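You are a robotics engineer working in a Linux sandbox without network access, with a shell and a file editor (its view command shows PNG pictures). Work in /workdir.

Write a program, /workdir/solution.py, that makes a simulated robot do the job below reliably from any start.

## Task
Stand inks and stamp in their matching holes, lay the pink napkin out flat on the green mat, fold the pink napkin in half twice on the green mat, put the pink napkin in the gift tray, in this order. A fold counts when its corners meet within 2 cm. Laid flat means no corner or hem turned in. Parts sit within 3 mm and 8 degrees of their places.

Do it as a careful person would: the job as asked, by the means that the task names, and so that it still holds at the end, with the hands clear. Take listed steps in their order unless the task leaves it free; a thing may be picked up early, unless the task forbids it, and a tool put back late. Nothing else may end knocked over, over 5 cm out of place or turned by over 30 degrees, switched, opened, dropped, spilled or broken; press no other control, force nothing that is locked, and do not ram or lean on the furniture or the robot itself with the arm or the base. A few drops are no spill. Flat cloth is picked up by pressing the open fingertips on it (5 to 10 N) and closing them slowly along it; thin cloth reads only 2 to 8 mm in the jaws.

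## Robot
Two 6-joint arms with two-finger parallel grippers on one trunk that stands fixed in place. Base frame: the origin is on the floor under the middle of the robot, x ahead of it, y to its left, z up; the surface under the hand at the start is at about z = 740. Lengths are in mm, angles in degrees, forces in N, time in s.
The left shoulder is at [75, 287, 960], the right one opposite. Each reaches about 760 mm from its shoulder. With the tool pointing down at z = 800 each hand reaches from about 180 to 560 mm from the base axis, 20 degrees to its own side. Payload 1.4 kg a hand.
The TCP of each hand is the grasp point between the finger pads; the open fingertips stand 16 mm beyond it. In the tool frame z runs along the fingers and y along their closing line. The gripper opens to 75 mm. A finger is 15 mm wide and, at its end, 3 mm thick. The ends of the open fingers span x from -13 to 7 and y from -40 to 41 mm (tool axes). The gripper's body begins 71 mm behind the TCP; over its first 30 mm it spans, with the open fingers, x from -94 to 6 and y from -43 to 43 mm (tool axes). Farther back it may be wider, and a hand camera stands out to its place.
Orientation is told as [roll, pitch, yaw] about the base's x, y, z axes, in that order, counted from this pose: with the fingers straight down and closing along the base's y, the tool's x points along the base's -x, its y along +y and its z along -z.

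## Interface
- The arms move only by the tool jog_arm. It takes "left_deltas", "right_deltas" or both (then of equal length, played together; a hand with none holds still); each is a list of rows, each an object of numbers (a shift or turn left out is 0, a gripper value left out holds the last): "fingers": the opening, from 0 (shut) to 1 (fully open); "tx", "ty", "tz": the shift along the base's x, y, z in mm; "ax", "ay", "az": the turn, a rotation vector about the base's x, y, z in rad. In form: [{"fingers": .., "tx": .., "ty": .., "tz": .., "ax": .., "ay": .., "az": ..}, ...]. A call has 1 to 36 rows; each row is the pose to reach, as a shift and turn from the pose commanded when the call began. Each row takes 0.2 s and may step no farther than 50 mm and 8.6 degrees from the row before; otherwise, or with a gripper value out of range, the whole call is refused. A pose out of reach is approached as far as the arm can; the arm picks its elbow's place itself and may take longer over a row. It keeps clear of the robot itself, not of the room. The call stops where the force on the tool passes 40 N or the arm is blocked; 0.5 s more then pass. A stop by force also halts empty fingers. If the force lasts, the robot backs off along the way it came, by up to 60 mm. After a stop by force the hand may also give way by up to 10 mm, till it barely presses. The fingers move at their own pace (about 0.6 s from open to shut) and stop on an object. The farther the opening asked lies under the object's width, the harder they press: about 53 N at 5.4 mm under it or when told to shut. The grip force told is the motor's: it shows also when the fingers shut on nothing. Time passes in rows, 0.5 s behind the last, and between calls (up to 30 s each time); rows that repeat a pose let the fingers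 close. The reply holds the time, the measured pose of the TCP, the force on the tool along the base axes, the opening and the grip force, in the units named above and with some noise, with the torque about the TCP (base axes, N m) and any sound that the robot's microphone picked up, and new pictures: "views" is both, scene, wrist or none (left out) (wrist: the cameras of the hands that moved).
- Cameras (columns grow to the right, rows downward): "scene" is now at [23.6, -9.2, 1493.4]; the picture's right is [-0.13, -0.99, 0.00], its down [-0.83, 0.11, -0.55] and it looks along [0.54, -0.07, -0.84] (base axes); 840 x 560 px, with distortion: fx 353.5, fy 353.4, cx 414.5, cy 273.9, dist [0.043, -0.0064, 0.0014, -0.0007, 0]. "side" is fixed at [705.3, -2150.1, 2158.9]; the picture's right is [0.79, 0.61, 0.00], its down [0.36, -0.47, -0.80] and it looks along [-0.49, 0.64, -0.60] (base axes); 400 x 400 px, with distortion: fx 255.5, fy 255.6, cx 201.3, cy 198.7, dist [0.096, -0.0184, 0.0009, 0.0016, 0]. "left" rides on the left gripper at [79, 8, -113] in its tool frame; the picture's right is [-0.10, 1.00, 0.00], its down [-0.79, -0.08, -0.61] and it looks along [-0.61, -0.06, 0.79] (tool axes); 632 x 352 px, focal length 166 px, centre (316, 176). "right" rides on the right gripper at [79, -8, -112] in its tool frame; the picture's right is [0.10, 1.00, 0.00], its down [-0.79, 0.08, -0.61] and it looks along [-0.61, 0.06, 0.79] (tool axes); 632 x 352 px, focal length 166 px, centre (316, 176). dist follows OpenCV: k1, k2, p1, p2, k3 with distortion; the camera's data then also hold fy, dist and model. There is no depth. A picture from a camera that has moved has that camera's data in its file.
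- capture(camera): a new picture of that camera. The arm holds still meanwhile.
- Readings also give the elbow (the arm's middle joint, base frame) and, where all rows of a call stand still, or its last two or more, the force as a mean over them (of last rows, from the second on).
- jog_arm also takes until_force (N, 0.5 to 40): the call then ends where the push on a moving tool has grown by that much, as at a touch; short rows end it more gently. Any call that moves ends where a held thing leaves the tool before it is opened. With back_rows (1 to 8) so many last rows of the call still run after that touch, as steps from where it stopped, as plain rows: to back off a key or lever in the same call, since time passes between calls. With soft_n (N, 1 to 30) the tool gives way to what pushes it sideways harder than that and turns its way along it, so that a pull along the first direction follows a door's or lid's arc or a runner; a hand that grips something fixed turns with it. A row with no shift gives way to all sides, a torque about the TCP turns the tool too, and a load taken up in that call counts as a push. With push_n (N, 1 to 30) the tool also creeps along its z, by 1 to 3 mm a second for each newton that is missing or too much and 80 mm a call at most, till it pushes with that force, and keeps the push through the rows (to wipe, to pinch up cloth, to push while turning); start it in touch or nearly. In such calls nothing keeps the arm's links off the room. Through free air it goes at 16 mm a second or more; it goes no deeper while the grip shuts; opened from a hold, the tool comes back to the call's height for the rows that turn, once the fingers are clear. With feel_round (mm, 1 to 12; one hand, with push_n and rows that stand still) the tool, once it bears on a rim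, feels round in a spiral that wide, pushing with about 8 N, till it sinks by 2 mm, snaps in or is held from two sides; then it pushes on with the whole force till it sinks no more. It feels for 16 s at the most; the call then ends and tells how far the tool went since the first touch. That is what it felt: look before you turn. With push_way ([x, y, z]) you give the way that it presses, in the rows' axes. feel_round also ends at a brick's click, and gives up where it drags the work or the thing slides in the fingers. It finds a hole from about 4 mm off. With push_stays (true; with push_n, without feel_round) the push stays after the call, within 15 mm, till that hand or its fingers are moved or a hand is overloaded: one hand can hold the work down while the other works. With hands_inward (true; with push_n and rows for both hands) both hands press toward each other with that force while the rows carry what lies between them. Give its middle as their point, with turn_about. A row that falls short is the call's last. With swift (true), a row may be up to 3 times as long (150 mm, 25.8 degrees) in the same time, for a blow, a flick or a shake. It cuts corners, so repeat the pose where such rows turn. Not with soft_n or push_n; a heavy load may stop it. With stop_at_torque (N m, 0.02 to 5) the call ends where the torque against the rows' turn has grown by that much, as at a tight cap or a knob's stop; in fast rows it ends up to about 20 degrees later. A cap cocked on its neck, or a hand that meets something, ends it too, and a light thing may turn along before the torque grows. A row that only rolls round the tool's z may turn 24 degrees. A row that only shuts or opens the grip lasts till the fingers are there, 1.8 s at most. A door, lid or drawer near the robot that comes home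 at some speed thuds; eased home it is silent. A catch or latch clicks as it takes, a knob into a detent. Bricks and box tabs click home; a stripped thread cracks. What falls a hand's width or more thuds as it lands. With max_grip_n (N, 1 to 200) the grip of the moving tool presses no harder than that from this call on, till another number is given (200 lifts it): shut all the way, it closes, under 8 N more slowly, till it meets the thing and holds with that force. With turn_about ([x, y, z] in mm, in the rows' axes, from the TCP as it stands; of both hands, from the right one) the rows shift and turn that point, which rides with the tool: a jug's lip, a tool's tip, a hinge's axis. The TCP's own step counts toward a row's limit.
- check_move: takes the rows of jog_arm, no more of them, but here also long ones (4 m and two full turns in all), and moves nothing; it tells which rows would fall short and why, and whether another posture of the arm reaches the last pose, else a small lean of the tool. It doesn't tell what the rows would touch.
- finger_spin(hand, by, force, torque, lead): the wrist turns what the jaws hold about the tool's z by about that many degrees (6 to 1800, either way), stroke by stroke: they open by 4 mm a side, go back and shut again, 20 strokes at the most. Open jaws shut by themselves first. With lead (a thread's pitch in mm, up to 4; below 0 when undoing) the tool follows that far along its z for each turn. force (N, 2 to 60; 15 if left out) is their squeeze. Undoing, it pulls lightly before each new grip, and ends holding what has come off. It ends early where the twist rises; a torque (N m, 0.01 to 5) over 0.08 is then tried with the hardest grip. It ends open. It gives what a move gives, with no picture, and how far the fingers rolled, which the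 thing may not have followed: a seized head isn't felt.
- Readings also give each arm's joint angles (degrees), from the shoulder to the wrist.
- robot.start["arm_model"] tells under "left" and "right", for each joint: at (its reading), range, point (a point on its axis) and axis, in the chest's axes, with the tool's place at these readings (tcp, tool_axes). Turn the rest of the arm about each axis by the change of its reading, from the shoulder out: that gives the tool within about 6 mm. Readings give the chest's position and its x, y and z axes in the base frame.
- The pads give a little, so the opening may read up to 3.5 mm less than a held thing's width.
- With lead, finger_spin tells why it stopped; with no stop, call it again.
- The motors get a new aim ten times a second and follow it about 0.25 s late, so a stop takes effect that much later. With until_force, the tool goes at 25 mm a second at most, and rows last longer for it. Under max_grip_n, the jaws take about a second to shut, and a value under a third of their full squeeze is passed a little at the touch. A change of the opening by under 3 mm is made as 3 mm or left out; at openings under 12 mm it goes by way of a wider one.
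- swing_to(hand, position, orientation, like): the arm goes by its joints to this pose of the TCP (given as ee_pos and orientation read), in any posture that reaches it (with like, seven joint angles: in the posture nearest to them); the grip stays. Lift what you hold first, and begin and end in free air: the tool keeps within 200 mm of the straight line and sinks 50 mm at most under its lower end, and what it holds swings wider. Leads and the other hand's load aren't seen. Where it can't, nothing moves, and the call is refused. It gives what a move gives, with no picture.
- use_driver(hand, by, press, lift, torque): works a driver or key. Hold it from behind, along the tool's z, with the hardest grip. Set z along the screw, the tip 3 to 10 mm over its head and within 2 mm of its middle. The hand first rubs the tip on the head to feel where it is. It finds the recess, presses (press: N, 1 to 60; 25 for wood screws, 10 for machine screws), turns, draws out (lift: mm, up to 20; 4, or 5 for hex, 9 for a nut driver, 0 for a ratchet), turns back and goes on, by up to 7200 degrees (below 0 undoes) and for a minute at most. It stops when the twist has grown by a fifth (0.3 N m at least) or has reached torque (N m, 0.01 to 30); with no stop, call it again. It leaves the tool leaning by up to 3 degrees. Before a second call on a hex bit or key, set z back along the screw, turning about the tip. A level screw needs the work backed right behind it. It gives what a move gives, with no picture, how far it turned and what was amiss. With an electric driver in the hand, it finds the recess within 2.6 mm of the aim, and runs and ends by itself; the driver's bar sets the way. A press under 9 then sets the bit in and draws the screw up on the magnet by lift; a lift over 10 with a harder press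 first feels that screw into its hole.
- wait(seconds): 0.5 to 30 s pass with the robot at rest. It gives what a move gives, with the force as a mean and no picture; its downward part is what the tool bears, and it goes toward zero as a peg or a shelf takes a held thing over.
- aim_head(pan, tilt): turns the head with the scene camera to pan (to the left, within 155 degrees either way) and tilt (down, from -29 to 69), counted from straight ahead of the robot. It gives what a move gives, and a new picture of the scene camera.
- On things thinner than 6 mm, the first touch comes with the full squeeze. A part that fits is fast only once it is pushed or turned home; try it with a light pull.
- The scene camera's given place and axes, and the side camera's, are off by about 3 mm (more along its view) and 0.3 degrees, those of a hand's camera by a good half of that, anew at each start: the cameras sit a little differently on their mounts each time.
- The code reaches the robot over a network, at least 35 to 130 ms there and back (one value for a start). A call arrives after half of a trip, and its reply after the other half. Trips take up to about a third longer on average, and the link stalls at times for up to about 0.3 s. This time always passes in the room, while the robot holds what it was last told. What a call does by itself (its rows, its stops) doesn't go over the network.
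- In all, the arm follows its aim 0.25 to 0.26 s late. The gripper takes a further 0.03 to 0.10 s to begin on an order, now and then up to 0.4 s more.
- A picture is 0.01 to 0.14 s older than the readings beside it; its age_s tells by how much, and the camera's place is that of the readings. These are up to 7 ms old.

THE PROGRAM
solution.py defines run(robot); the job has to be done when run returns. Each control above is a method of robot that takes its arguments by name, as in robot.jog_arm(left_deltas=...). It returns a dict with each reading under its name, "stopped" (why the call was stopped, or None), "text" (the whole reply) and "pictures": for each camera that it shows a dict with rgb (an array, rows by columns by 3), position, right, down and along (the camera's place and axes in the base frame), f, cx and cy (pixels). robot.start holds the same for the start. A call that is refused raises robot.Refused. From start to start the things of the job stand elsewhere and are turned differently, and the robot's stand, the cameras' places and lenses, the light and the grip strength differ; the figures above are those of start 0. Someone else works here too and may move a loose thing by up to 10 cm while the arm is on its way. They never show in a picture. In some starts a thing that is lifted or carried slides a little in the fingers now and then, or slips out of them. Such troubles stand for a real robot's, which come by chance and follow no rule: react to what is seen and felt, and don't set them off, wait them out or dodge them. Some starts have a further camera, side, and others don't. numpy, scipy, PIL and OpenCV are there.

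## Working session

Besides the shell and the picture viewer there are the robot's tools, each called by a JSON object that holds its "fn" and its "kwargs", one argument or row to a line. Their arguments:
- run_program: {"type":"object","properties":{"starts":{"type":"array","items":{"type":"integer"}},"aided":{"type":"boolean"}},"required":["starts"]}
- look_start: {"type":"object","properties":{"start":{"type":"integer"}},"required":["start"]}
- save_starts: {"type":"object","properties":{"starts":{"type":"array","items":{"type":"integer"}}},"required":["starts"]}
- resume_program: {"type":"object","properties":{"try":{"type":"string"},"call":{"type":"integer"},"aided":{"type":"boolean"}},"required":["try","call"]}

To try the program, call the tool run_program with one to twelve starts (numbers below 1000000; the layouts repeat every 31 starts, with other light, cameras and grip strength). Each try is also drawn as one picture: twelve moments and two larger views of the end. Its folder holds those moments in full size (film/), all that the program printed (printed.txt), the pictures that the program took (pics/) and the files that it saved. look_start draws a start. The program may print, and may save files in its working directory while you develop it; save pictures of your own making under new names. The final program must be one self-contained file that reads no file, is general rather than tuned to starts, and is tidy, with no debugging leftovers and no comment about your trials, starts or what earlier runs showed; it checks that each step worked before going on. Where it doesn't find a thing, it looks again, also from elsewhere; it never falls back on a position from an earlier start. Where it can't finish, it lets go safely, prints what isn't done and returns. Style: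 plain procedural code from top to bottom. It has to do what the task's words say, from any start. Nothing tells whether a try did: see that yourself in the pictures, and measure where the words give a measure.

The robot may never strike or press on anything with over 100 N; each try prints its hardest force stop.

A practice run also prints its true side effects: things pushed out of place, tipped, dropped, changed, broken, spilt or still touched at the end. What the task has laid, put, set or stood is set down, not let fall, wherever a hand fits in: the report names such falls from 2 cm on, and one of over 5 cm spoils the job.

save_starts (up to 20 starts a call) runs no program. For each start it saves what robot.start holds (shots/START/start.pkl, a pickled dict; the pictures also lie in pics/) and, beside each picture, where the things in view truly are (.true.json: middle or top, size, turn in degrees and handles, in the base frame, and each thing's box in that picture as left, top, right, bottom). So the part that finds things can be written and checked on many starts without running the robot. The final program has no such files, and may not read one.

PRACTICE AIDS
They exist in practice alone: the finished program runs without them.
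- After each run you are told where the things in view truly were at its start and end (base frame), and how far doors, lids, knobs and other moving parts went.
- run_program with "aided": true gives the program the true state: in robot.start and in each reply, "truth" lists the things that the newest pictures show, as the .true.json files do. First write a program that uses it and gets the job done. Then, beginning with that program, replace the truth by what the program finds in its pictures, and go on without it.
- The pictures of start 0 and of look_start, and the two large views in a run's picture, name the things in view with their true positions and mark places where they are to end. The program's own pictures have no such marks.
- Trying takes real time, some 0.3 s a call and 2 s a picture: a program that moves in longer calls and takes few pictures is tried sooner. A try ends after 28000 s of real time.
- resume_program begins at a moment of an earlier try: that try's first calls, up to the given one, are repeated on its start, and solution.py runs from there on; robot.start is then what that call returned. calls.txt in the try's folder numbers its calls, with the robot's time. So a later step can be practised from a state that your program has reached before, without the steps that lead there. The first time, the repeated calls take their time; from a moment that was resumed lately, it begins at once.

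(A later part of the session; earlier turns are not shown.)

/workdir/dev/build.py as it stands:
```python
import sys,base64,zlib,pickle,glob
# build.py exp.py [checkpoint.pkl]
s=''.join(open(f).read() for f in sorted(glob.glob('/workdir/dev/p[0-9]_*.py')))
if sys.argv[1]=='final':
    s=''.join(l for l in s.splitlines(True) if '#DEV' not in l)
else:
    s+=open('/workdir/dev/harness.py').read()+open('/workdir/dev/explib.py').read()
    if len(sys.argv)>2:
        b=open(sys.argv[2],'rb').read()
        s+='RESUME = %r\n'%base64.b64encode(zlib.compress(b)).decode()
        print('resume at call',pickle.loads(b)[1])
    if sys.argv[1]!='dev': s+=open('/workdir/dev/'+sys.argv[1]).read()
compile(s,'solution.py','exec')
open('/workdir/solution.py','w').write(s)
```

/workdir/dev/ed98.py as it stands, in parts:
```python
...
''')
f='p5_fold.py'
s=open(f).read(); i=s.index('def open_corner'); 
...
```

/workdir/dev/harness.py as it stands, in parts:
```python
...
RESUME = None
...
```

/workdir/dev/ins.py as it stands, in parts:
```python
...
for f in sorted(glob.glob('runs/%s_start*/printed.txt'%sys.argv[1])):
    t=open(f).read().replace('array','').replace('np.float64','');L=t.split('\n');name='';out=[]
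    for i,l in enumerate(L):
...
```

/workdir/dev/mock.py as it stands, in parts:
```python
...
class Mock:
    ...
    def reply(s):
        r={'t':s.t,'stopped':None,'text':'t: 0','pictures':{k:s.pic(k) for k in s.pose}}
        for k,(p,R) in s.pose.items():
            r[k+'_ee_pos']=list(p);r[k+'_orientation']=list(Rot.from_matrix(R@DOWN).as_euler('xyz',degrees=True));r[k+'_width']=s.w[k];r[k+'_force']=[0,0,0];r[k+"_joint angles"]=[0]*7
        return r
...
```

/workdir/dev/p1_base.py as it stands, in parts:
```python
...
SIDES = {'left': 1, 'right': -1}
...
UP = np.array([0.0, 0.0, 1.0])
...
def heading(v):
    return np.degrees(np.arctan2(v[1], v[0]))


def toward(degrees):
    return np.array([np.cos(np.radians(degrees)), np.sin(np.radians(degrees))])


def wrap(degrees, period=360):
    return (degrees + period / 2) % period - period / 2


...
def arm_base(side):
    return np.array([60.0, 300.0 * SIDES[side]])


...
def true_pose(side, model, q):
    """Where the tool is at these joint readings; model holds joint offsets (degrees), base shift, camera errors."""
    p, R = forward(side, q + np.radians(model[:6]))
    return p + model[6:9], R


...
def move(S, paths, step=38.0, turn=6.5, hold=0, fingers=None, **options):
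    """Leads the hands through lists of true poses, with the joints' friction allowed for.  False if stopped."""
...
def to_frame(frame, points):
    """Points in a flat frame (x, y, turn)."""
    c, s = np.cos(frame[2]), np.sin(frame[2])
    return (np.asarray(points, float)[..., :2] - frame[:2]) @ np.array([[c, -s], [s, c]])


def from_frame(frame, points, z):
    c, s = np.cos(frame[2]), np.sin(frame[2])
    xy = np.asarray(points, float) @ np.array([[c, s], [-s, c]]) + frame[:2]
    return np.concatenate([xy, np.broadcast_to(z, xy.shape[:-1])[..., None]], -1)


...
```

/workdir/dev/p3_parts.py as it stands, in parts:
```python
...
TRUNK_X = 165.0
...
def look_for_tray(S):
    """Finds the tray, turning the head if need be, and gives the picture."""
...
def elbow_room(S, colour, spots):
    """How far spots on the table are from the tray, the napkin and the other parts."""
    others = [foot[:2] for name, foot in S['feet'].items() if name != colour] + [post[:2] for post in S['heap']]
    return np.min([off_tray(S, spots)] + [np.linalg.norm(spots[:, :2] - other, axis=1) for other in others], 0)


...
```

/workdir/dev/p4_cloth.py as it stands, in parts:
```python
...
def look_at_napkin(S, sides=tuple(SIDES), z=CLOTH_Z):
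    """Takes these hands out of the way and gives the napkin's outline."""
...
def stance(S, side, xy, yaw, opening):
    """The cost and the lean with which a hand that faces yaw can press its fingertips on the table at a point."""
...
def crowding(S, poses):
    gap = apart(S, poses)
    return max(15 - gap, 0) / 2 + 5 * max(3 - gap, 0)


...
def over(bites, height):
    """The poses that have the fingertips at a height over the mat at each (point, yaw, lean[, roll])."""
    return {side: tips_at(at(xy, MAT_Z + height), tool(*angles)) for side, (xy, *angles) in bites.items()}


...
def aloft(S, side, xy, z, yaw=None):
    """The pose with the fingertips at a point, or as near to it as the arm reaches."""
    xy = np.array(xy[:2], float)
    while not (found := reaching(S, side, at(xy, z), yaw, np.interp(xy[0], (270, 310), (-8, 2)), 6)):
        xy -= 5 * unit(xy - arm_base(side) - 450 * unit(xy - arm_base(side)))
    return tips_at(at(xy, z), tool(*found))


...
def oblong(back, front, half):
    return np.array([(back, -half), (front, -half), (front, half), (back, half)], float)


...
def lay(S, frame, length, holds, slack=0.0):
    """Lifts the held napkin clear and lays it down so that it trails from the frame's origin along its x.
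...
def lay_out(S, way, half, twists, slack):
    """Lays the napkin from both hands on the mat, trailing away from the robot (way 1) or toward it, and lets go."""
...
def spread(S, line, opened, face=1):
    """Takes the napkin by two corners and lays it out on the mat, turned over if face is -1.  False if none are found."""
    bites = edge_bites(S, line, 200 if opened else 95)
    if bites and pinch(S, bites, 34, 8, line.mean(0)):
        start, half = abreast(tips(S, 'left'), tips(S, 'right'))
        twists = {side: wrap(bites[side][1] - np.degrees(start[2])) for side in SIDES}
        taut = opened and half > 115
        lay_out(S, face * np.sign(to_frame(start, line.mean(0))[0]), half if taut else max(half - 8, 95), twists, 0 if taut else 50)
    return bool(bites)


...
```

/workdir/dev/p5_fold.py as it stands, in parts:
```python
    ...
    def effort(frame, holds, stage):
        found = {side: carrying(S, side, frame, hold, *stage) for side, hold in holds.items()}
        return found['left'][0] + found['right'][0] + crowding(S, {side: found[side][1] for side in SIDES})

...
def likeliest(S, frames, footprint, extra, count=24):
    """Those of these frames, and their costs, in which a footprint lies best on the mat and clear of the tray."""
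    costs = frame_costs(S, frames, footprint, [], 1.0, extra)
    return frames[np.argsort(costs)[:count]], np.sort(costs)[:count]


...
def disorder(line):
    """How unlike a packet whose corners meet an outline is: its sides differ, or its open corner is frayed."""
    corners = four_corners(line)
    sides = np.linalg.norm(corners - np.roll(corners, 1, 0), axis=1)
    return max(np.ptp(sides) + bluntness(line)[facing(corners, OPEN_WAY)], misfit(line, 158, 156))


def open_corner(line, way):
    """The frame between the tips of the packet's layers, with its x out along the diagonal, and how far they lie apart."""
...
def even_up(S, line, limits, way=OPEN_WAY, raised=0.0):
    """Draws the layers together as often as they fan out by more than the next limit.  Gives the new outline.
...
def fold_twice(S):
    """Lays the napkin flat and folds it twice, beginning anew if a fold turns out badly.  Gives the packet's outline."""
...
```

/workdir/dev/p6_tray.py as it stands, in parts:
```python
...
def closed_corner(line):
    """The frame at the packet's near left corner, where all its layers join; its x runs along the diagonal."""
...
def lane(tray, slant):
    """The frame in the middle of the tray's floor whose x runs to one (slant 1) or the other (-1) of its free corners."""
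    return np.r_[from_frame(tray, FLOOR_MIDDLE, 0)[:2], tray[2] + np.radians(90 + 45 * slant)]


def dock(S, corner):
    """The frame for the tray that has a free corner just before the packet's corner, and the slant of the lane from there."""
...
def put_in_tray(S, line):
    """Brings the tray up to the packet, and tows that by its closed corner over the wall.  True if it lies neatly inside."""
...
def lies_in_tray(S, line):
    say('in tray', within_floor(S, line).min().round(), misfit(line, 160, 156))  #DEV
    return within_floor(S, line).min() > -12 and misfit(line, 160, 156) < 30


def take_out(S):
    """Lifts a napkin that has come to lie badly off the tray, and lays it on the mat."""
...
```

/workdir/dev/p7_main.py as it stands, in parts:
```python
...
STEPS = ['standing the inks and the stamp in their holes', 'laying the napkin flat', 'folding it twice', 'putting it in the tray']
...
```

View /workdir/dev/traycorners.png

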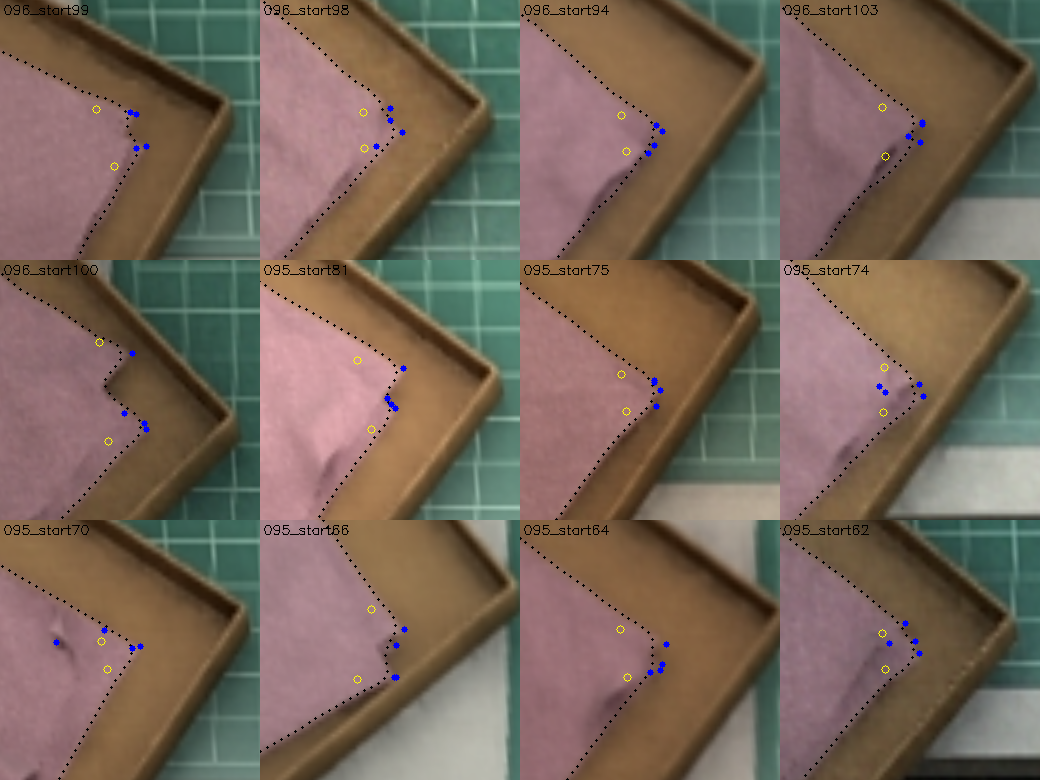

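```bash
cd /workdir/dev; sed -i 's/\bfacing(corners/outermost(corners/g; s/\bfacing(line/outermost(line/g' p5_fold.py p6_tray.py; python3 - <<'E'
s=open('p5_fold.py').read()
s=s.replace('''def outermost(corners, way):
    """Which of these corners lies toward a heading from their middle."""
    return (corners @ toward(way)).argmax()''','''def outermost(points, way):
    """Which of these points lies farthest toward a heading."""
    return (points @ toward(way)).argmax()''')
open('p5_fold.py','w').write(s)
E
python3 build.py final; awk 'length>128{print FILENAME":"FNR": "$0}' p[0-9]_*.py | grep -v '#DEV'; grep -v '#DEV' p2_see.py p3_parts.py -h | sed -n 1,700p | tail -n +185 | head -480
```

```text
p1_base.py:179:         S['reply'] = S['robot'].swing_to(hand=side, position=list(reply[side + '_ee_pos']), like=list(reply[side + '_joint angles']),
p2_see.py:98:     """The foot and axis of a part that lies on its side near a place, or None unless that fits bias times better than standing."""
p3_parts.py:196:     for side, ahead, aside in (('right', -60, -330), ('right', 60, -300), ('right', 0, -80), ('left', 0, 120), ('left', 0, 330)):
p3_parts.py:318:     options = [(*best_grasp(S, side, colour, foot, np.arange(-36, 62, 6), PARTS[colour]['grips'], True), side) for side in SIDES]
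p3_parts.py:351:             about = rot([0, 0, np.radians(yaw)]) @ rot([0, -np.radians(tilt), 0]) @ rot([0, 0, -np.radians(heading(way * axis))])
p3_parts.py:353:             if cost < np.inf and elbow_room(clear, colour, spot[None])[0] > 35 and spot[0] > TRUNK_X + 60 and (tilt or abs(turn) == 90):
p3_parts.py:356:                 options.append((cost + extra + np.linalg.norm(spot - middle) / 10 + 5 * S['dice'].random(), side, way, lean, end, about))
p3_parts.py:379:         if move(S, {side: [true_pose(side, S['model'][side], q) for q in angles]}, step=20, turn=5, hold=1) and move(S, {side: (goal[0] + UP * 12, goal[1])}, step=12, hold=1):
p3_parts.py:475:         colour = max(todo, key=lambda name: np.linalg.norm(hole_place(S, name)[:2] - arm_base('left')) - 200 * (S['setbacks'][name] // 3))
p4_cloth.py:104:         sides.append(cv2.fitLine(np.float32(near if len(near) > 5 else [start, end]), cv2.DIST_HUBER, 2, 0.01, 0.01).reshape(2, 2))
p4_cloth.py:222:         amiss = [side for side in bites if (np.abs(to_frame(np.r_[0, 0, np.radians(bites[side][1])], misses[side])) > play).any()]
p4_cloth.py:384:         move(S, {side: [aloft(S, side, spot, z) for z in (max(S['aim'][side][0][2], 900), 800)] for side, spot in spots.items()}, step=28)
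p4_cloth.py:429:         if not (effort < np.inf and pinch(S, {'right': bite}, 34, 6, line.mean(0)) and lay(S, frame, 400, {'right': (0, None)})):
p4_cloth.py:479:                     best = min(best, (total + max(crowding(S, over(bites, z)) for z in (0, 70)), bites), key=lambda entry: entry[0])
p4_cloth.py:491:         lay_out(S, face * np.sign(to_frame(start, line.mean(0))[0]), half if taut else max(half - 8, 95), twists, 0 if taut else 50)
p4_cloth.py:611:                 S['remarks'] = ['A corner or hem of the napkin may have been turned in when it was folded.'] if rough > 9 else []
p5_fold.py:61:                     best = min(best, (cost + short / 4 + effort(frame, holds, way[0]), frame, holds, way), key=lambda entry: entry[0])
p5_fold.py:72:     """The (cost, frame, holds, descent, start frame) for lifting the flat napkin by its left and right edge, and laying it aslant."""
p5_fold.py:77:     frames, costs = likeliest(S, frames, oblong(12, 108, 126), np.abs(frames[:, 1] - 60) / 15 + 3 * np.maximum(far - 505, 0), 90)
p5_fold.py:102:     bites = {side: (from_frame(start, [0, aside], 0)[:2], np.degrees(start[2]) + turn, lean) for side, (aside, turn, lean) in holds.items()}
p6_tray.py:124:     if not (travel(S, 'left', above[0], hold=1, fingers={'left': openings[0]}) and move(S, {'left': above[1]}, step=15, hold=1)):
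p6_tray.py:193:         frame = best_frame(S, frames_round(S, np.arange(0, 360, 30)), oblong(0, 300, 80), [('left', (0, 0), 500), ('left', (330, 0), 520)])
p7_main.py:5: STEPS = ['standing the inks and the stamp in their holes', 'laying the napkin flat', 'folding it twice', 'putting it in the tray']
# ---------------------------------------------------------------- keeping clear of things

WALL_FROM_MAT = 545.0
TRUNK_X = 165.0
TRUNK_Z = 842.0
CAMERA = np.array([79.0, 0.0, -112.0])
# Balls that make up an arm with its joints at zero, as (x, y, z, radius), for each link from the shoulder out.
ARM_BALLS = ([], [(73, 0, 1139, 58)], [(95, 0, 1277, 83), (220, 0, 1292, 42)],
             [(322, 0, 1280, 54), (327, 0, 1212, 37), (385, 0, 1208, 38)], [(309, 0, 1179, 30)],
             [(370, 0, 1120, 12), (286, 28, 1115, 14), (286, -28, 1115, 14), (200, 0, 1162, 22), (281, 0, 1070, 12)])


def hand_points(opening):
    """Points on the fingers, the gripper's body and the camera, in the tool's axes."""
    points = [(7 - share * (20 + 0.8 * (TIP - z)), way * (opening / 2 + outer * thick), z)
              for z, thick in ((16, 3), (6, 7), (-4, 11), (-14, 15), (-26, 21), (-40, 30), (-55, 38))
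              for share in (0, 0.33, 0.67, 1) for way in (-1, 1) for outer in (0, 1)]
    return np.vstack([points, grid([-94, -70, -45, -20, 6], [-43, -20, 0, 20, 43], [-71]),
                      grid([62, 85, 108], [-26, 0, 26], [-95, -140])])


def off_tray(S, points):
    """How far points are from the tray, seen from above."""
    return np.linalg.norm(np.maximum(np.abs(to_frame(S['tray'], points)) - TRAY_HALF, 0), axis=-1)


def within_floor(S, points):
    """How far points are inside the walls round the tray's free floor, seen from above."""
    return (FLOOR_HALF - np.abs(to_frame(S['tray'], points) - FLOOR_MIDDLE)).min(-1)


def room(S, side, pose, points, spared=None):
    """How far these points of the hand, and the arm, keep from the table, wall, trunk, tray and standing things."""
    p, R = pose
    body, points = points[:, 2] < -60, points @ R.T + p
    pan, shoulder, elbow, wrist = joints_for(S, side, p, R)[:4]
    link = rot([0, 0, pan]) @ rot([0, shoulder + elbow + wrist, 0])
    motors = p + R @ [-44, 0, -166] + np.array([[105, 0, 0], [0, 0, 74], [0, 0, -50]]) @ link.T
    gaps = [points[body, 2].min() - MAT_Z,
            S['mat'][1] + WALL_FROM_MAT - max(points[:, 1].max(), motors[:, 1].max() + 45),
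            np.maximum(points[:, 0] - TRUNK_X, points[:, 2] - TRUNK_Z).min(),
            (np.linalg.norm(points[:, :2] - arm_base(side), axis=1) - np.interp(points[:, 2], (920, 960), (62, 90))).min(),
            np.max([off_tray(S, points), within_floor(S, points), points[:, 2] - RIM_Z + 6], 0).min()]
    posts = [(*foot[:2], 13, foot[2] + 40) for colour, foot in S['feet'].items() if colour != spared]
    posts += [(*foot[:2], 11.5, foot[2] + 58) for colour, foot in S['feet'].items() if colour != spared]
    for x, y, radius, top in posts + S['heap']:
        gaps.append(np.maximum(np.hypot(points[:, 0] - x, points[:, 1] - y) - radius, points[:, 2] - top).min())
    return min(gaps)


def apart(S, poses):
    """How far the arms keep from each other with the hands in these poses."""
    balls = {}
    for side, pose in poses.items():
        R, t, balls[side] = np.eye(3), np.array([0.0, 300.0 * SIDES[side], 0.0]), []
        for point, axis, angle, link in zip(JOINT_POINTS, JOINT_AXES, joints_for(S, side, *pose), ARM_BALLS):
            turn = rot(axis * angle)
            t, R = R @ (point - turn @ point) + t, R @ turn
            balls[side] += [(*(R @ ball[:3] + t), ball[3]) for ball in link]
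    left, right = np.array(balls['left'])[:, None], np.array(balls['right'])
    return (np.linalg.norm((left - right)[..., :3], axis=2) - (left + right)[..., 3]).min()


def strain(S, side, pose, points):
    """The cost of a pose that is near the joints' limits or near other things."""
    spare = margin(S, side, *pose)
    if spare < 2:
        return np.inf
    gap = room(S, side, pose, points)
    return 0.6 * max(10 - spare, 0) + max(9 - gap, 0) + 20 * max(2 - gap, 0)


def best_grasp(S, side, colour, foot, leans, grips, picking):
    """The cheapest (cost, yaw, lean, grip) for holding a part that stands at foot.  For picking it has to be in sight."""
    bearing = heading(foot[:2] - arm_base(side))
    best = (np.inf, None, None, None)
    for height, size in grips:
        points = hand_points(size + (20 if picking else 8))
        for turn, lean in grid(np.arange(-90, 91, 10), leans):
            cost = abs(turn) / 12 + abs(lean - 12) / 5 + (height - 28) / 2 + 4 * S['setbacks'][colour] * S['dice'].random()
            cost += 4 * max(-SIDES[side] * bearing - 62, 0)
            if cost < best[0]:
                R = tool(bearing + turn, lean)
                low, high = tips_at(foot + UP * height, R), tips_at(foot + UP * (height + 70), R)
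                spare = min(margin(S, side, *low), margin(S, side, *high))
                if spare > 3:
                    gap = min(room(S, side, low, points, colour), room(S, side, high, points, colour))
                    cost += 0.6 * max(14 - spare, 0) + 0.8 * max(10 - gap, 0) + 5 * max(3 - gap, 0)
                    for p in (low[0], high[0])[:2 * picking]:
                        sight = np.linspace(CAMERA, R.T @ (foot - p), 20)[:-2]
                        cost += 1.5 * np.clip(8 - room(S, side, (p, R), sight, colour), 0, 12)
                    best = min(best, (cost, bearing + turn, lean, (height, size)), key=lambda entry: entry[0])
    return best


def round_the_base(side, start, goal):
    """Poses from start to goal on a way that keeps off the arm's own base."""
    way = []
    for share in np.linspace(0, 1, 2 + int(np.linalg.norm(goal[0] - start[0]) / 80))[1:]:
        p, R = between(start, goal, share)
        outward = p[:2] - arm_base(side)
        least = min(300, np.linalg.norm(start[0][:2] - arm_base(side)) + 500 * share,
                    np.linalg.norm(goal[0][:2] - arm_base(side)) + 500 * (1 - share))
        way.append((at(arm_base(side) + unit(outward) * max(np.linalg.norm(outward), least), p[2]), R))
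    return way


def travel(S, side, goal, clear=870.0, **options):
    """Takes an empty hand up, across and down to a pose, its fingertips at least this high on the way."""
    start = S['aim'][side]
    first, last = [(at(p, max(p[2], clear - TIP * R[2, 2])), R) for p, R in (start, goal)]
    way = [first] if start[0][2] < first[0][2] - 5 else []
    if first[0][2] > last[0][2] + 120:
        first = at(0.3 * start[0] + 0.7 * goal[0], last[0][2] + 70), between(start, goal, 0.7)[1]
        way.append(first)
    return move(S, {side: way + round_the_base(side, first, last) + [goal]}, step=42, **options)


def withdraw(S, sides=tuple(SIDES)):
    """Lifts the hands straight up and parks them.  Where that way is barred, they first step ahead or outward."""
    for step in ((0, 0, 0), (38, 0, 16), (8, 38, 16), (30, 24, 16)):
        paths = {}
        for side in sides:
            p, R = S['aim'][side]
            if np.linalg.norm(p - parked(side)[0]) > 25:
                p = p + np.multiply(step, [1, SIDES[side], 1])
                paths[side] = [(p, R)] * any(step) + [(at(p, max(p[2], 880)), R), parked(side)]
        if not paths or move(S, paths, step=44, hold=1):
            break
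    for side in S['astray'] & set(sides):
        start_afresh(S, side)


# ---------------------------------------------------------------- standing the inks and the stamp in their holes

def hole_place(S, colour):
    return from_frame(S['tray'], HOLES[colour], FLOOR_Z)


def look_for_tray(S):
    """Finds the tray, turning the head if need be, and gives the picture."""
    withdraw(S)
    for pan in (None, 20, -20, 0):
        if pan is not None:
            S['robot'].aim_head(pan=pan, tilt=56)
        pic = head_picture(S)
        tray = find_tray(pic, S['mat'][:2] + [-200, 40], S['mat'][:2] + [250, 500])
        if tray is not None:
            S['tray'] = tray
            S['feet'] = {colour: hole_place(S, colour) for colour in S['placed']}
            return pic
    raise Trouble('the gift tray is not in view')


def sightings(S, pic, colour, least):
    """The places beside the tray where a picture shows this part standing, the likeliest first."""
    return [foot for score, foot in standing_parts(pic, colour, S['mat'][:2] + [-260, -620], S['mat'][:2] + [330, 300])
            if score > least and off_tray(S, foot) > 10
            and sum(np.linalg.norm(foot - wrong) < 15 for wrong in S['not found at'][colour]) < 3]


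def note_parts(S, pic):
    """Notes where the picture shows those parts standing whose places are not known."""
    for colour in PARTS:
        if colour not in S['feet'] and (found := sightings(S, pic, colour, 0.15)):
            S['feet'][colour] = found[0]


def seated(S, pic, colour):
    """How well a picture fits the part standing in its hole."""
    near = hole_place(S, colour) + grid(np.arange(-6, 7), np.arange(-6, 7), [0])
    return part_scores(pic, likeness(pic, colour), PARTS[colour], near, np.tile(UP, (len(near), 1))).max()


def survey(S):
    """Looks for the tray, the parts and the napkin's heap with the head camera, and gives the picture."""
    before = S.get('tray')
    pic = look_for_tray(S)
    if before is None or np.linalg.norm(S['tray'][:2] - before[:2]) > 35:
        S['tray home'] = S['tray']
    S['placed'] = [colour for colour in PARTS if seated(S, pic, colour) > (0.22 if colour in S['placed'] else 0.4)
                   or colour in S['placed'] and not sightings(S, pic, colour, 0.4)]
    S['feet'] = {colour: hole_place(S, colour) for colour in S['placed']}
    note_parts(S, pic)
    cells = from_frame(S['mat'], grid(np.arange(-220, 380, 30), np.arange(-560, 300, 30)), TABLE_Z + 15)
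    pink = sample(cv2.blur(likeness(pic, 'pink'), (7, 7)), project(pic, cells)) > 0.6
    S['heap'] = [(x, y, 22, 795) for x, y, _ in cells[pink]]
    return pic


def search(S):
    """Looks over the table with the hands' cameras till a part that is not in its hole shows."""
    for side, ahead, aside in (('right', -60, -330), ('right', 60, -300), ('right', 0, -80), ('left', 0, 120), ('left', 0, 330)):
        spot = at(np.maximum(S['mat'][:2] + [ahead, aside], [350, -520]), 900)
        found = reaching(S, side, spot, None, 0)
        if found and travel(S, side, tips_at(spot, tool(*found)), hold=2):
            note_parts(S, hand_picture(S, side))
        withdraw(S)
        if len(S['feet']) > len(S['placed']):
            return


def sight_part(S, side, colour, foot, reach, least):
    """Where the hand's camera sees the part standing, near a place, or None."""
    pic = hand_picture(S, side)
    found = standing_parts(pic, colour, foot - reach, foot + reach, foot[2])
    if not found or found[0][0] < least:
        return None
    return fit_part(pic, PARTS[colour], found[0][1], UP, np.eye(6)[:2])[0]


def take_part(S, side, colour, yaw, lean, hold):
    """Grips a standing part.  Gives its foot and axis in the tool's axes, or None if it is not in the hand."""
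    foot, R, (height, size) = S['feet'][colour], tool(yaw, lean), hold
    if not travel(S, side, tips_at(foot + UP * 85, R), hold=1, fingers={side: size + 20}):
        return None
    seen = sight_part(S, side, colour, foot, 40, 0.24)
    if seen is None or np.linalg.norm(seen - foot) > 20:
        S['not found at'][colour].append(foot)
        return None
    move(S, {side: tips_at(seen + UP * 66, R)}, step=20, hold=1)
    settle(S, [side], 3, 2)
    if not move(S, {side: tips_at(seen + UP * height, R)}, step=15, hold=1):
        return None
    settle(S, [side], 2, 3)
    seen = sight_part(S, side, colour, seen, 9, 0.13)
    if seen is None:
        return None
    move(S, {side: tips_at(seen + UP * height, R)}, hold=1)
    settle(S, [side], 1.5, 3)
    grip(S, {side: [size + 10, size + 3, 0, 0, 0]}, rows=5)
    if not size - 7 < width(S, side) < size + 7:
        grip(S, {side: size + 20})
        return None
    pic = hand_picture(S, side)
    exact = place_by_mat(pic, S['mat'], False) if off_rim(S['mat'], seen) < 0 else None
    p, R = hand(S, side)
    if exact:
        back = camera_axes(pic) @ camera_axes(exact).T
        p, R = exact['position'] + back.T @ (p - pic['position']), back.T @ R
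    seen = at(p + TIP * R[:, 2], MAT_Z if exact else foot[2])
    seen = fit_part(exact or pic, PARTS[colour], seen, UP, np.eye(6)[:2])[0]
    return {'foot': R.T @ (seen - p), 'axis': R.T @ UP, 'width': width(S, side), 'lean': lean, 'from': (seen, yaw)}


def holding(held, foot, yaw):
    """The hand's pose that has the held part upright with its foot at a point."""
    R = tool(yaw, held['lean'])
    R = rot(np.cross(R @ held['axis'], UP)) @ R
    return foot - R @ held['foot'], R


def still_held(S, side, held):
    return width(S, side) > held['width'] - 8


def carry_part(S, side, colour, held, foot, yaw):
    """Carries the held part to a point, as low as the things on the way allow.  False if it did not get there."""
    start, goal = S['aim'][side], holding(held, foot, yaw)
    ring = np.c_[circle((0, 0), PARTS[colour]['radius'], 8), np.zeros(8)]
    points = np.vstack([hand_points(held['width']), held['foot'] + ring @ start[1]])
    low = (start[0] + start[1] @ held['foot'])[2]
    for z in (758, 785, 820):
        way = [(start[0] + UP * (max(z, foot[2], low) - low), start[1])]
        way += round_the_base(side, way[0], (goal[0] + UP * max(z - foot[2], 0), goal[1]))
        poses = [between(a, b, share) for a, b in zip(way, way[1:]) for share in np.linspace(0.1, 1, 10)]
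        if all(room(S, side, pose, points, colour) > 12 for pose in poses[:-1]):
            break
    return (move(S, {side: way[0]}, step=18) and move(S, {side: way[1:] + [goal]}, step=28, hold=1)
            and still_held(S, side, held))


def let_go(S, side, opening):
    """Opens the fingers a little and lifts them off what they held."""
    grip(S, {side: opening}, rows=4)
    p, R = hand(S, side)
    S['aim'][side] = p, R
    move(S, {side: (p + UP * 50, R)}, step=14)


def set_down(S, side, colour, held, foot, yaw):
    """Stands the held part at a point or, if the way there is barred, where it was taken from."""
    for foot, yaw in ((foot, yaw), held['from'], held['from']):
        if not still_held(S, side, held) or carry_part(S, side, colour, held, foot + UP * 12, yaw):
            break
    if still_held(S, side, held):
        p, R = S['aim'][side]
        move(S, {side: (p - UP * ((p + R @ held['foot'] - foot)[2] + 5), R)}, step=6, hold=2)
    let_go(S, side, held['width'] + 22)


def elbow_room(S, colour, spots):
    """How far spots on the table are from the tray, the napkin and the other parts."""
    others = [foot[:2] for name, foot in S['feet'].items() if name != colour] + [post[:2] for post in S['heap']]
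    return np.min([off_tray(S, spots)] + [np.linalg.norm(spots[:, :2] - other, axis=1) for other in others], 0)


def hand_over(S, colour, lean, hold):
    """Stands the part on a free spot of the mat where the left hand can take it with this lean, or else nearer to there."""
    foot = S['feet'][colour]
    spots = from_frame(S['mat'], grid(np.arange(-150, 100, 25), np.arange(-175, 176, 25)), MAT_Z)
    far = np.max([np.linalg.norm(spots[:, :2] - arm_base(side), axis=1) for side in SIDES], 0)
    costs = np.maximum(far, 420) + 4 * np.maximum(90 - elbow_room(S, None, spots), 0) + np.maximum(310 - spots[:, 0], 0)
    options = []
    for spot in spots[np.argsort(costs)[:6]]:
        options.append((best_grasp(S, 'left', colour, spot, [lean], [hold], True)[0] + 0.5 * len(options), spot))
    spot = min(options, key=lambda option: option[0])[1]
    options = [(*best_grasp(S, side, colour, foot, np.arange(-36, 62, 6), PARTS[colour]['grips'], True), side) for side in SIDES]
    cost, yaw, lean, hold, side = min(options, key=lambda option: option[0])
    held = cost < np.inf and take_part(S, side, colour, yaw, lean, hold)
    if not held:
        return False
    spots = spot + grid(np.arange(-150, 51, 25), np.arange(-350, 1, 25), [0])
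    spots = spots[(elbow_room(S, colour, spots) > 50) & (np.abs(off_rim(S['mat'], spots)) > 20) & (spots[:, 0] > TRUNK_X + 75)]
    for spot in sorted(spots, key=lambda other: np.linalg.norm(other - spot)):
        cost, yaw = best_grasp(S, side, colour, spot, [lean], [hold], False)[:2]
        if cost < 30:
            set_down(S, side, colour, held, at(spot, MAT_Z if off_rim(S['mat'], spot) < 0 else TABLE_Z), yaw)
            return True
    set_down(S, side, colour, held, *held['from'])
    return False


def astride(colour, foot, axis, way, lean):
    """The pose for gripping a lying part, facing its top (way 1) or its foot (-1)."""
    R = tool(heading(way * axis), lean)
    return tips_at(foot + PARTS[colour]['lying grip'][0] * axis + 5 * R[:, 2], R)


def stand_up(S, colour, foot, axis):
    """Grips a part that lies on its side and turns it upright; where no hand can, one turns it round on the table."""
    size, options = PARTS[colour]['lying grip'][1], []
    points, clear = hand_points(size + 22), dict(S, feet={name: spot for name, spot in S['feet'].items() if name != colour})
    for side, (way, lean, tilt) in itertools.product(SIDES, ((1, -40, 90), (-1, 42, -90), *grid([-1, 1], [-15, 5, 25], [0]))):
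        p, R = astride(colour, foot, axis, way, lean)
        cost = max(strain(clear, side, (p + UP * z, R), points) for z in (0, 60)) + 40 * (tilt == 0)
        middle = at(foot + 28 * axis, TABLE_Z + 1)
        for spot, turn in itertools.product(middle + grid([0, -40, 40], [0, -40, 40], [0]), range(-90, 91, 30)):
            yaw = heading(spot[:2] - arm_base(side)) + turn
            about = rot([0, 0, np.radians(yaw)]) @ rot([0, -np.radians(tilt), 0]) @ rot([0, 0, -np.radians(heading(way * axis))])
            end = spot + (tilt == 0) * (PARTS[colour]['radius'] * UP - 28 * about @ axis)
            if cost < np.inf and elbow_room(clear, colour, spot[None])[0] > 35 and spot[0] > TRUNK_X + 60 and (tilt or abs(turn) == 90):
                goal = end + about @ (p - foot), about @ R
                extra = max(strain(clear, side, (goal[0] + UP * z, goal[1]), points) for z in (0, 60))
                options.append((cost + extra + np.linalg.norm(spot - middle) / 10 + 5 * S['dice'].random(), side, way, lean, end, about))
    cost, side, way, lean, end, about = min(options, key=lambda option: option[0], default=[np.inf] * 6)
    p, R = astride(colour, foot, axis, way, lean) if cost < 200 else (None, None)
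    if p is None or not travel(S, side, (p + UP * 60, R), hold=2, fingers={side: size + 22}):
        return
    pic = hand_picture(S, side)
    seen = lying_part(pic, colour, foot + 28 * axis, 1.0)
    if seen is None or seen[1] @ axis < 0.9:
        return
    p, R = astride(colour, *seen, way, lean)
    move(S, {side: (p + UP * 30, R)}, step=20, hold=1)
    settle(S, [side], 2, 3)
    move(S, {side: (p, R)}, step=10, hold=1)
    settle(S, [side], 2, 2)
    grip(S, {side: [size + 12, size + 4, 0, 0, 0]}, rows=5)
    if abs(width(S, side) - size) < 7:
        p, R = hand(S, side)
        about = about @ rot([0, 0, np.radians(heading(axis) - heading(seen[1]))])
        start, goal = (p + UP * 60, R), (end + about @ (p - seen[0]), about @ R)
        angles = np.linspace(joints_for(S, side, *start), joints_for(S, side, goal[0] + UP * 60, goal[1]), 6)
        if move(S, {side: [true_pose(side, S['model'][side], q) for q in angles]}, step=20, turn=5, hold=1) and move(S, {side: (goal[0] + UP * 12, goal[1])}, step=12, hold=1):
            settle(S, [side], 2, 2)
        p, R = S['aim'][side]
        move(S, {side: (at(p, goal[0][2] - 4), R)}, step=6, hold=2)
    let_go(S, side, size + 24)


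def sight_hole(S, colour):
    """The hole's mouth as the left hand's camera sees it, or None."""
    pic = hand_picture(S, 'left')
    seen = place_by_tray(pic, S['tray'], S['placed'])
    if seen is None:
        return None
    mouth = from_frame(S['tray'], HOLES[colour], STRIP_Z)
    return pic['position'] + camera_axes(pic) @ camera_axes(seen).T @ (mouth - seen['position'])


def insert_part(S, colour, held, yaw):
    """Dips the tilted part's near edge into the hole, draws it against the wall, rights it and pushes it home."""
    radius = PARTS[colour]['radius']
    ahead, left = at(toward(yaw), 0), at(toward(yaw + 90), 0)

    def tilted(mouth, off, z, tilt):
        p, R = holding(held, mouth, yaw)
        edge, turn = mouth - radius * ahead, rot(-np.radians(tilt) * left)
        return edge + turn @ (p - edge) + off * ahead + z * UP, turn @ R

    def foot():
        p, R = hand(S, 'left')
        return p + R @ held['foot']

    for pull in (1.5, 2.5, 3.5):
        mouth = sight_hole(S, colour)
        if mouth is None:
            return False
        move(S, {'left': tilted(mouth, 5, 8, 12)}, step=10, turn=4, hold=1)
        settle(S, ['left'], 2, 2)
        mouth = sight_hole(S, colour)
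        if mouth is None:
            return False
        move(S, {'left': tilted(mouth, 5, 4, 12)}, hold=1)
        settle(S, ['left'], 1.5, 3)
        move(S, {'left': tilted(mouth, 3, -2, 12)}, step=4, hold=1)
        for count, (z, tilt) in enumerate(((-4, 12), (-8, 12), (-11, 10), (-14, 8), (-17, 5), (-20, 3))):
            if foot()[2] > mouth[2] - 12:
                move(S, {'left': tilted(mouth, -3 - pull * min(count, 4), z, tilt)}, step=4, turn=0.8, hold=1)
        for row in ((-3, -21, 3), (-1, -27, 0)):
            move(S, {'left': tilted(mouth, *row)}, step=4, turn=0.8, hold=1)
        if foot()[2] < mouth[2] - 13 and still_held(S, 'left', held):
            let_go(S, 'left', held['width'] + 10)
            pic = hand_picture(S, 'left')
            return seated(S, pic, colour) > 0.05
        move(S, {'left': holding(held, mouth + UP * 15, yaw)}, step=8, hold=1)
    return False


def stand_part(S, colour):
    """Takes a part one step on: over to the left hand, or into its hole.  False after a setback."""
    hole, foot = hole_place(S, colour), S['feet'][colour]
    cost, yaw, lean, hold = best_grasp(S, 'left', colour, hole, np.arange(-6, 58, 4), PARTS[colour]['grips'], False)
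    if cost == np.inf:
        return False
    cost, pick_yaw = best_grasp(S, 'left', colour, foot, [lean], [hold], True)[:2]
    if cost > 30 + 4 * S['setbacks'][colour] or off_rim(S['mat'], foot) > -20:
        return hand_over(S, colour, lean, hold)
    held = take_part(S, 'left', colour, pick_yaw, lean, hold)
    if held is None:
        return False
    if carry_part(S, 'left', colour, held, at(hole, STRIP_Z + 20), yaw) and insert_part(S, colour, held, yaw):
        S['placed'].append(colour)
        return True
    if width(S, 'left') < held['width'] + 5:
        set_down(S, 'left', colour, held, *held['from'])
    return False


def stand_parts(S):
    """Stands each part in its hole, the hole farthest from the left arm first."""
    S.update({'placed': [], 'setbacks': dict.fromkeys(PARTS, 0), 'not found at': {colour: [] for colour in PARTS}})
    for _ in range(45):
        pic = survey(S)
        if len(S['placed']) == len(PARTS):
            S['heap'] = []
            return
        if len(S['feet']) == len(S['placed']):
            search(S)
        todo = [colour for colour in S['feet'] if colour not in S['placed'] and S['setbacks'][colour] < 8]
        if not todo:
            break
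        colour = max(todo, key=lambda name: np.linalg.norm(hole_place(S, name)[:2] - arm_base('left')) - 200 * (S['setbacks'][name] // 3))
        if fallen := S['setbacks'][colour] % 4 < 3 and lying_part(pic, colour, S['feet'][colour], 1.12):
            stand_up(S, colour, *fallen)
        if fallen or not stand_part(S, colour):
            S['setbacks'][colour] += 1
    raise Trouble('not in their holes: ' + ', '.join(colour for colour in PARTS if colour not in S['placed']))
```

```bash
cd /workdir/dev; cat > ed99.py <<'E'
def sub(f,a,b):
    s=open(f).read(); assert s.count(a)==1,(f,a,s.count(a)); open(f,'w').write(s.replace(a,b))
sub('p1_base.py',"""position=list(reply[side + '_ee_pos']), like=list(reply[side + '_joint angles']),
                                         orientation=list(reply[side + '_orientation']))""","""position=list(reply[side + '_ee_pos']),
                                         orientation=list(reply[side + '_orientation']), like=list(reply[side + '_joint angles']))""".replace("'_orientation']), like","'_orientation']),\n                                         like"))
sub('p2_see.py','"""The foot and axis of a part that lies on its side near a place, or None unless that fits bias times better than standing."""','"""The foot and axis of a part on its side near a place, or None unless that fits bias times better than standing."""')
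f='p3_parts.py'
sub(f,"""    for side, ahead, aside in (('right', -60, -330), ('right', 60, -300), ('right', 0, -80), ('left', 0, 120), ('left', 0, 330)):
""","""    views = ('right', -60, -330), ('right', 60, -300), ('right', 0, -80), ('left', 0, 120), ('left', 0, 330)
    for side, ahead, aside in views:
""")
sub(f,"PARTS[colour]['grips'], True), side) for side in SIDES]","PARTS[colour]['grips'], True), side)\n               for side in SIDES]")
sub(f,"about = rot([0, 0, np.radians(yaw)]) @ rot([0, -np.radians(tilt), 0]) @ rot([0, 0, -np.radians(heading(way * axis))])","about = Rotation.from_euler('ZYZ', [yaw, -tilt, -heading(way * axis)], degrees=True).as_matrix()")
sub(f,"""            if cost < np.inf and elbow_room(clear, colour, spot[None])[0] > 35 and spot[0] > TRUNK_X + 60 and (tilt or abs(turn) == 90):
""","""            if (cost < np.inf and elbow_room(clear, colour, spot[None])[0] > 35 and spot[0] > TRUNK_X + 60
                    and (tilt or abs(turn) == 90)):
""")
sub(f,"""                options.append((cost + extra + np.linalg.norm(spot - middle) / 10 + 5 * S['dice'].random(), side, way, lean, end, about))
""","""                extra += np.linalg.norm(spot - middle) / 10 + 5 * S['dice'].random()
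                options.append((cost + extra, side, way, lean, end, about))
""")
sub(f,"""        if move(S, {side: [true_pose(side, S['model'][side], q) for q in angles]}, step=20, turn=5, hold=1) and move(S, {side: (goal[0] + UP * 12, goal[1])}, step=12, hold=1):
""","""        if (move(S, {side: [true_pose(side, S['model'][side], q) for q in angles]}, step=20, turn=5, hold=1)
                and move(S, {side: (goal[0] + UP * 12, goal[1])}, step=12, hold=1)):
""")
sub(f,"""arm_base('left')) - 200 * (S['setbacks'][name] // 3))""","""arm_base('left'))
                     - 200 * (S['setbacks'][name] // 3))""")
f='p4_cloth.py'
sub(f,"""        sides.append(cv2.fitLine(np.float32(near if len(near) > 5 else [start, end]), cv2.DIST_HUBER, 2, 0.01, 0.01).reshape(2, 2))
""","""        near = np.float32(near if len(near) > 5 else [start, end])
        sides.append(cv2.fitLine(near, cv2.DIST_HUBER, 2, 0.01, 0.01).reshape(2, 2))
""")
sub(f,"amiss = [side for side in bites if (np.abs(","amiss = [side for side in bites\n                 if (np.abs(")
sub(f,"""        move(S, {side: [aloft(S, side, spot, z) for z in (max(S['aim'][side][0][2], 900), 800)] for side, spot in spots.items()}, step=28)
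""","""        move(S, {side: [aloft(S, side, spot, z) for z in (max(S['aim'][side][0][2], 900), 800)]
                 for side, spot in spots.items()}, step=28)
""")
sub(f,"line.mean(0)) and lay(S, frame, 400,","line.mean(0))\n                and lay(S, frame, 400,")
sub(f,"""                    best = min(best, (total + max(crowding(S, over(bites, z)) for z in (0, 70)), bites), key=lambda entry: entry[0])
""","""                    total += max(crowding(S, over(bites, z)) for z in (0, 70))
                    best = min(best, (total, bites), key=lambda entry: entry[0])
""")
sub(f,"""        taut = opened and half > 115
        lay_out(S, face * np.sign(to_frame(start, line.mean(0))[0]), half if taut else max(half - 8, 95), twists, 0 if taut else 50)
""","""        taut, way = opened and half > 115, face * np.sign(to_frame(start, line.mean(0))[0])
        lay_out(S, way, half if taut else max(half - 8, 95), twists, 0 if taut else 50)
""")
sub(f,"'A corner or hem of the napkin may have been turned in when it was folded.'","'A corner or hem may have been turned in when the napkin lay flat.'")
f='p5_fold.py'
sub(f,"""                    best = min(best, (cost + short / 4 + effort(frame, holds, way[0]), frame, holds, way), key=lambda entry: entry[0])
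""","""                    total = cost + short / 4 + effort(frame, holds, way[0])
                    best = min(best, (total, frame, holds, way), key=lambda entry: entry[0])
""")
sub(f,"for lifting the flat napkin by its left and right edge, and laying it aslant.","for lifting the flat napkin by its side edges and laying it aslant.")
sub(f,"""    frames, costs = likeliest(S, frames, oblong(12, 108, 126), np.abs(frames[:, 1] - 60) / 15 + 3 * np.maximum(far - 505, 0), 90)
""","""    extra = np.abs(frames[:, 1] - 60) / 15 + 3 * np.maximum(far - 505, 0)
    frames, costs = likeliest(S, frames, oblong(12, 108, 126), extra, 90)
""")
sub(f,"np.degrees(start[2]) + turn, lean) for side, (aside, turn, lean) in holds.items()}\n    def log","np.degrees(start[2]) + turn, lean)\n             for side, (aside, turn, lean) in holds.items()}\n    def log")
f='p6_tray.py'
sub(f,"fingers={'left': openings[0]}) and move(","fingers={'left': openings[0]})\n            and move(")
sub(f,"oblong(0, 300, 80), [('left', (0, 0), 500)","oblong(0, 300, 80),\n                           [('left', (0, 0), 500)")
sub('p7_main.py',"'folding it twice', 'putting it in the tray']","'folding it twice',\n         'putting it in the tray']")
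E
python3 ed99.py && python3 build.py final && python3 lint.py | grep -v shadow; python3 - <<'E'
import numpy as np,cv2
from scipy.spatial.transform import Rotation
rot=lambda v:cv2.Rodrigues(np.asarray(v,float))[0]
print(np.abs(rot([0,0,np.radians(33)])@rot([0,-np.radians(90),0])@rot([0,0,-np.radians(71)])-Rotation.from_euler('ZYZ',[33,-90,-71],degrees=True).as_matrix()).max())
E
cp ../solution.py /tmp/final.py; mkdir -p /tmp/x
cat > /tmp/tail.py <<'E'

import pickle,zlib,base64,os
def run(robot):
    d=pickle.loads(zlib.decompress(base64.b64decode(RESUME)))[0]
    S=dict({'remarks':[]},**d,robot=robot,reply=robot.start)
    m=os.environ['M']
    if m=='tray':
        line=look_at_napkin(S,z=748);look_for_tray(S)
        frame,slant=dock(S,closed_corner(line)); 
        for slant in (-1,1):
            way=lane(S['tray'],slant);print(slant,way*[1,1,57.3],open_corner(line,np.degrees(way[2])))
        slant=min((-1,1),key=lambda s:abs(wrap(np.degrees(lane(S['tray'],s)[2])+65)))
        way=lane(S['tray'],slant);c,g=open_corner(line,np.degrees(way[2]))
        print([(side,round(yaw),stance(S,side,from_frame(c,[-13,0],0)[:2],yaw,g+11)) for side in SIDES for yaw in wrap(np.degrees(c[2])+np.array([0,180]))])
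        t=robot.t;print(lies_in_tray(S,even_up(S,line,(1,),np.degrees(way[2]),4.0)),robot.t-t)
    if m=='all':
        undone=STEPS[1:]
        globals()['touch_up']=lambda *a:None
        line=fold_twice(S);print('folded',disorder(line),S['remarks'],robot.t)
    if m=='put':
        line=look_at_napkin(S,z=748)
        globals()['move_tray']=lambda *a,**k:True
        globals()['look_for_tray']=lambda *a,**k:None
        print(put_in_tray(S,line),robot.t)
        take_out(S); print('taken',robot.t)
E
cat /tmp/final.py /tmp/tail.py > ../solution.py
for r in 096_start99 096_start94 096_start103 096_start100 095_start81 095_start66 095_start64; do R=/workdir/runs/$r; M=tray python3 mock.py $(ls $R/ck_staged*.pkl | tail -1) $(ls $R/p*_head_tray.pkl | tail -1) 2>&1 | sed 's/np.float64//g' | tail -2; done
R=/workdir/runs/096_start103; ls $R | grep "_head_" | tail -14 | tr '\n' ' '; ls $R | grep ck_
```

```text
unused globals {'run'}
dups set()
Counter({'mat': 40, 'aim': 24, 'tray': 17, 'feet': 15, 'reply': 14, 'placed': 14, 'command': 11, 'model': 8, 'robot': 8, 'setbacks': 6, 'dice': 5, 'let go at': 5, 'white': 4, 'sightings': 4, 'heap': 4, 'astray': 3, 'mount': 3, 'remarks': 3, 'head error': 2, 'not found at': 2, 'tray home': 2})
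2301 lines; longest 128 0
["    print('Trouble:', trouble)", "    print('Not done: ' + '; '.join(undone) if undone else 'Done.', *S['remarks'])"]
1.6653345369377348e-16
[('left', -72, ((8.246778583624055), 3)), ('left', 108, (inf, None)), ('right', -72, (inf, None)), ('right', 108, ((9.59082007688425), 12))]
True 27.0
[('left', -83, ((6.399639738574517), 21)), ('left', 97, (inf, None)), ('right', -83, (inf, None)), ('right', 97, ((3.7370036676089833), 12))]
True 41.4
[('left', -86, ((6.399639738574517), 21)), ('left', 94, ((8.63136509539981), -15)), ('right', -86, (inf, None)), ('right', 94, ((5.624426709272766), 12))]
True 41.39999999999999
[('left', -85, ((8.333333333333334), 3)), ('left', 95, ((11.500073433426579), -15)), ('right', -85, (inf, None)), ('right', 95, ((16.002229784480335), 27))]
True 33.6
[('left', -79, ((7.522377364592752), 24)), ('left', 101, (inf, None)), ('right', -79, (inf, None)), ('right', 101, ((6.9095152782435125), 15))]
True 42.99999999999999
[('left', -102, ((8.333333333333334), 3)), ('left', 78, ((4.839749090770558), -9)), ('right', -102, (inf, None)), ('right', 78, ((13.416072891937485), 21))]
True 32.800000000000004
[('left', -82, (0.3333333333333333, 3)), ('left', 98, ((8.629329128921336), -6)), ('right', -82, (inf, None)), ('right', 98, (5.666666666666667, 21))]
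True 31.0
p426_head_ironF.pkl p437_head_out.pkl p449_head_combF.pkl p466_head_hang.pkl p474_head_fold1.pkl p496_head_hang.pkl p501_head_fold2.pkl p512_head_fold2.pkl p520_head_nudged13>7.pkl p539_head_nudged13>7.pkl p553_head_tray.pkl p571_head_survey.pkl p572_head_home.pkl p573_head_home.pkl ck_flat449.pkl
ck_fold1_474.pkl
ck_fold2_501.pkl
ck_parts.pkl
ck_staged539.pkl
ck_twice520.pkl
```

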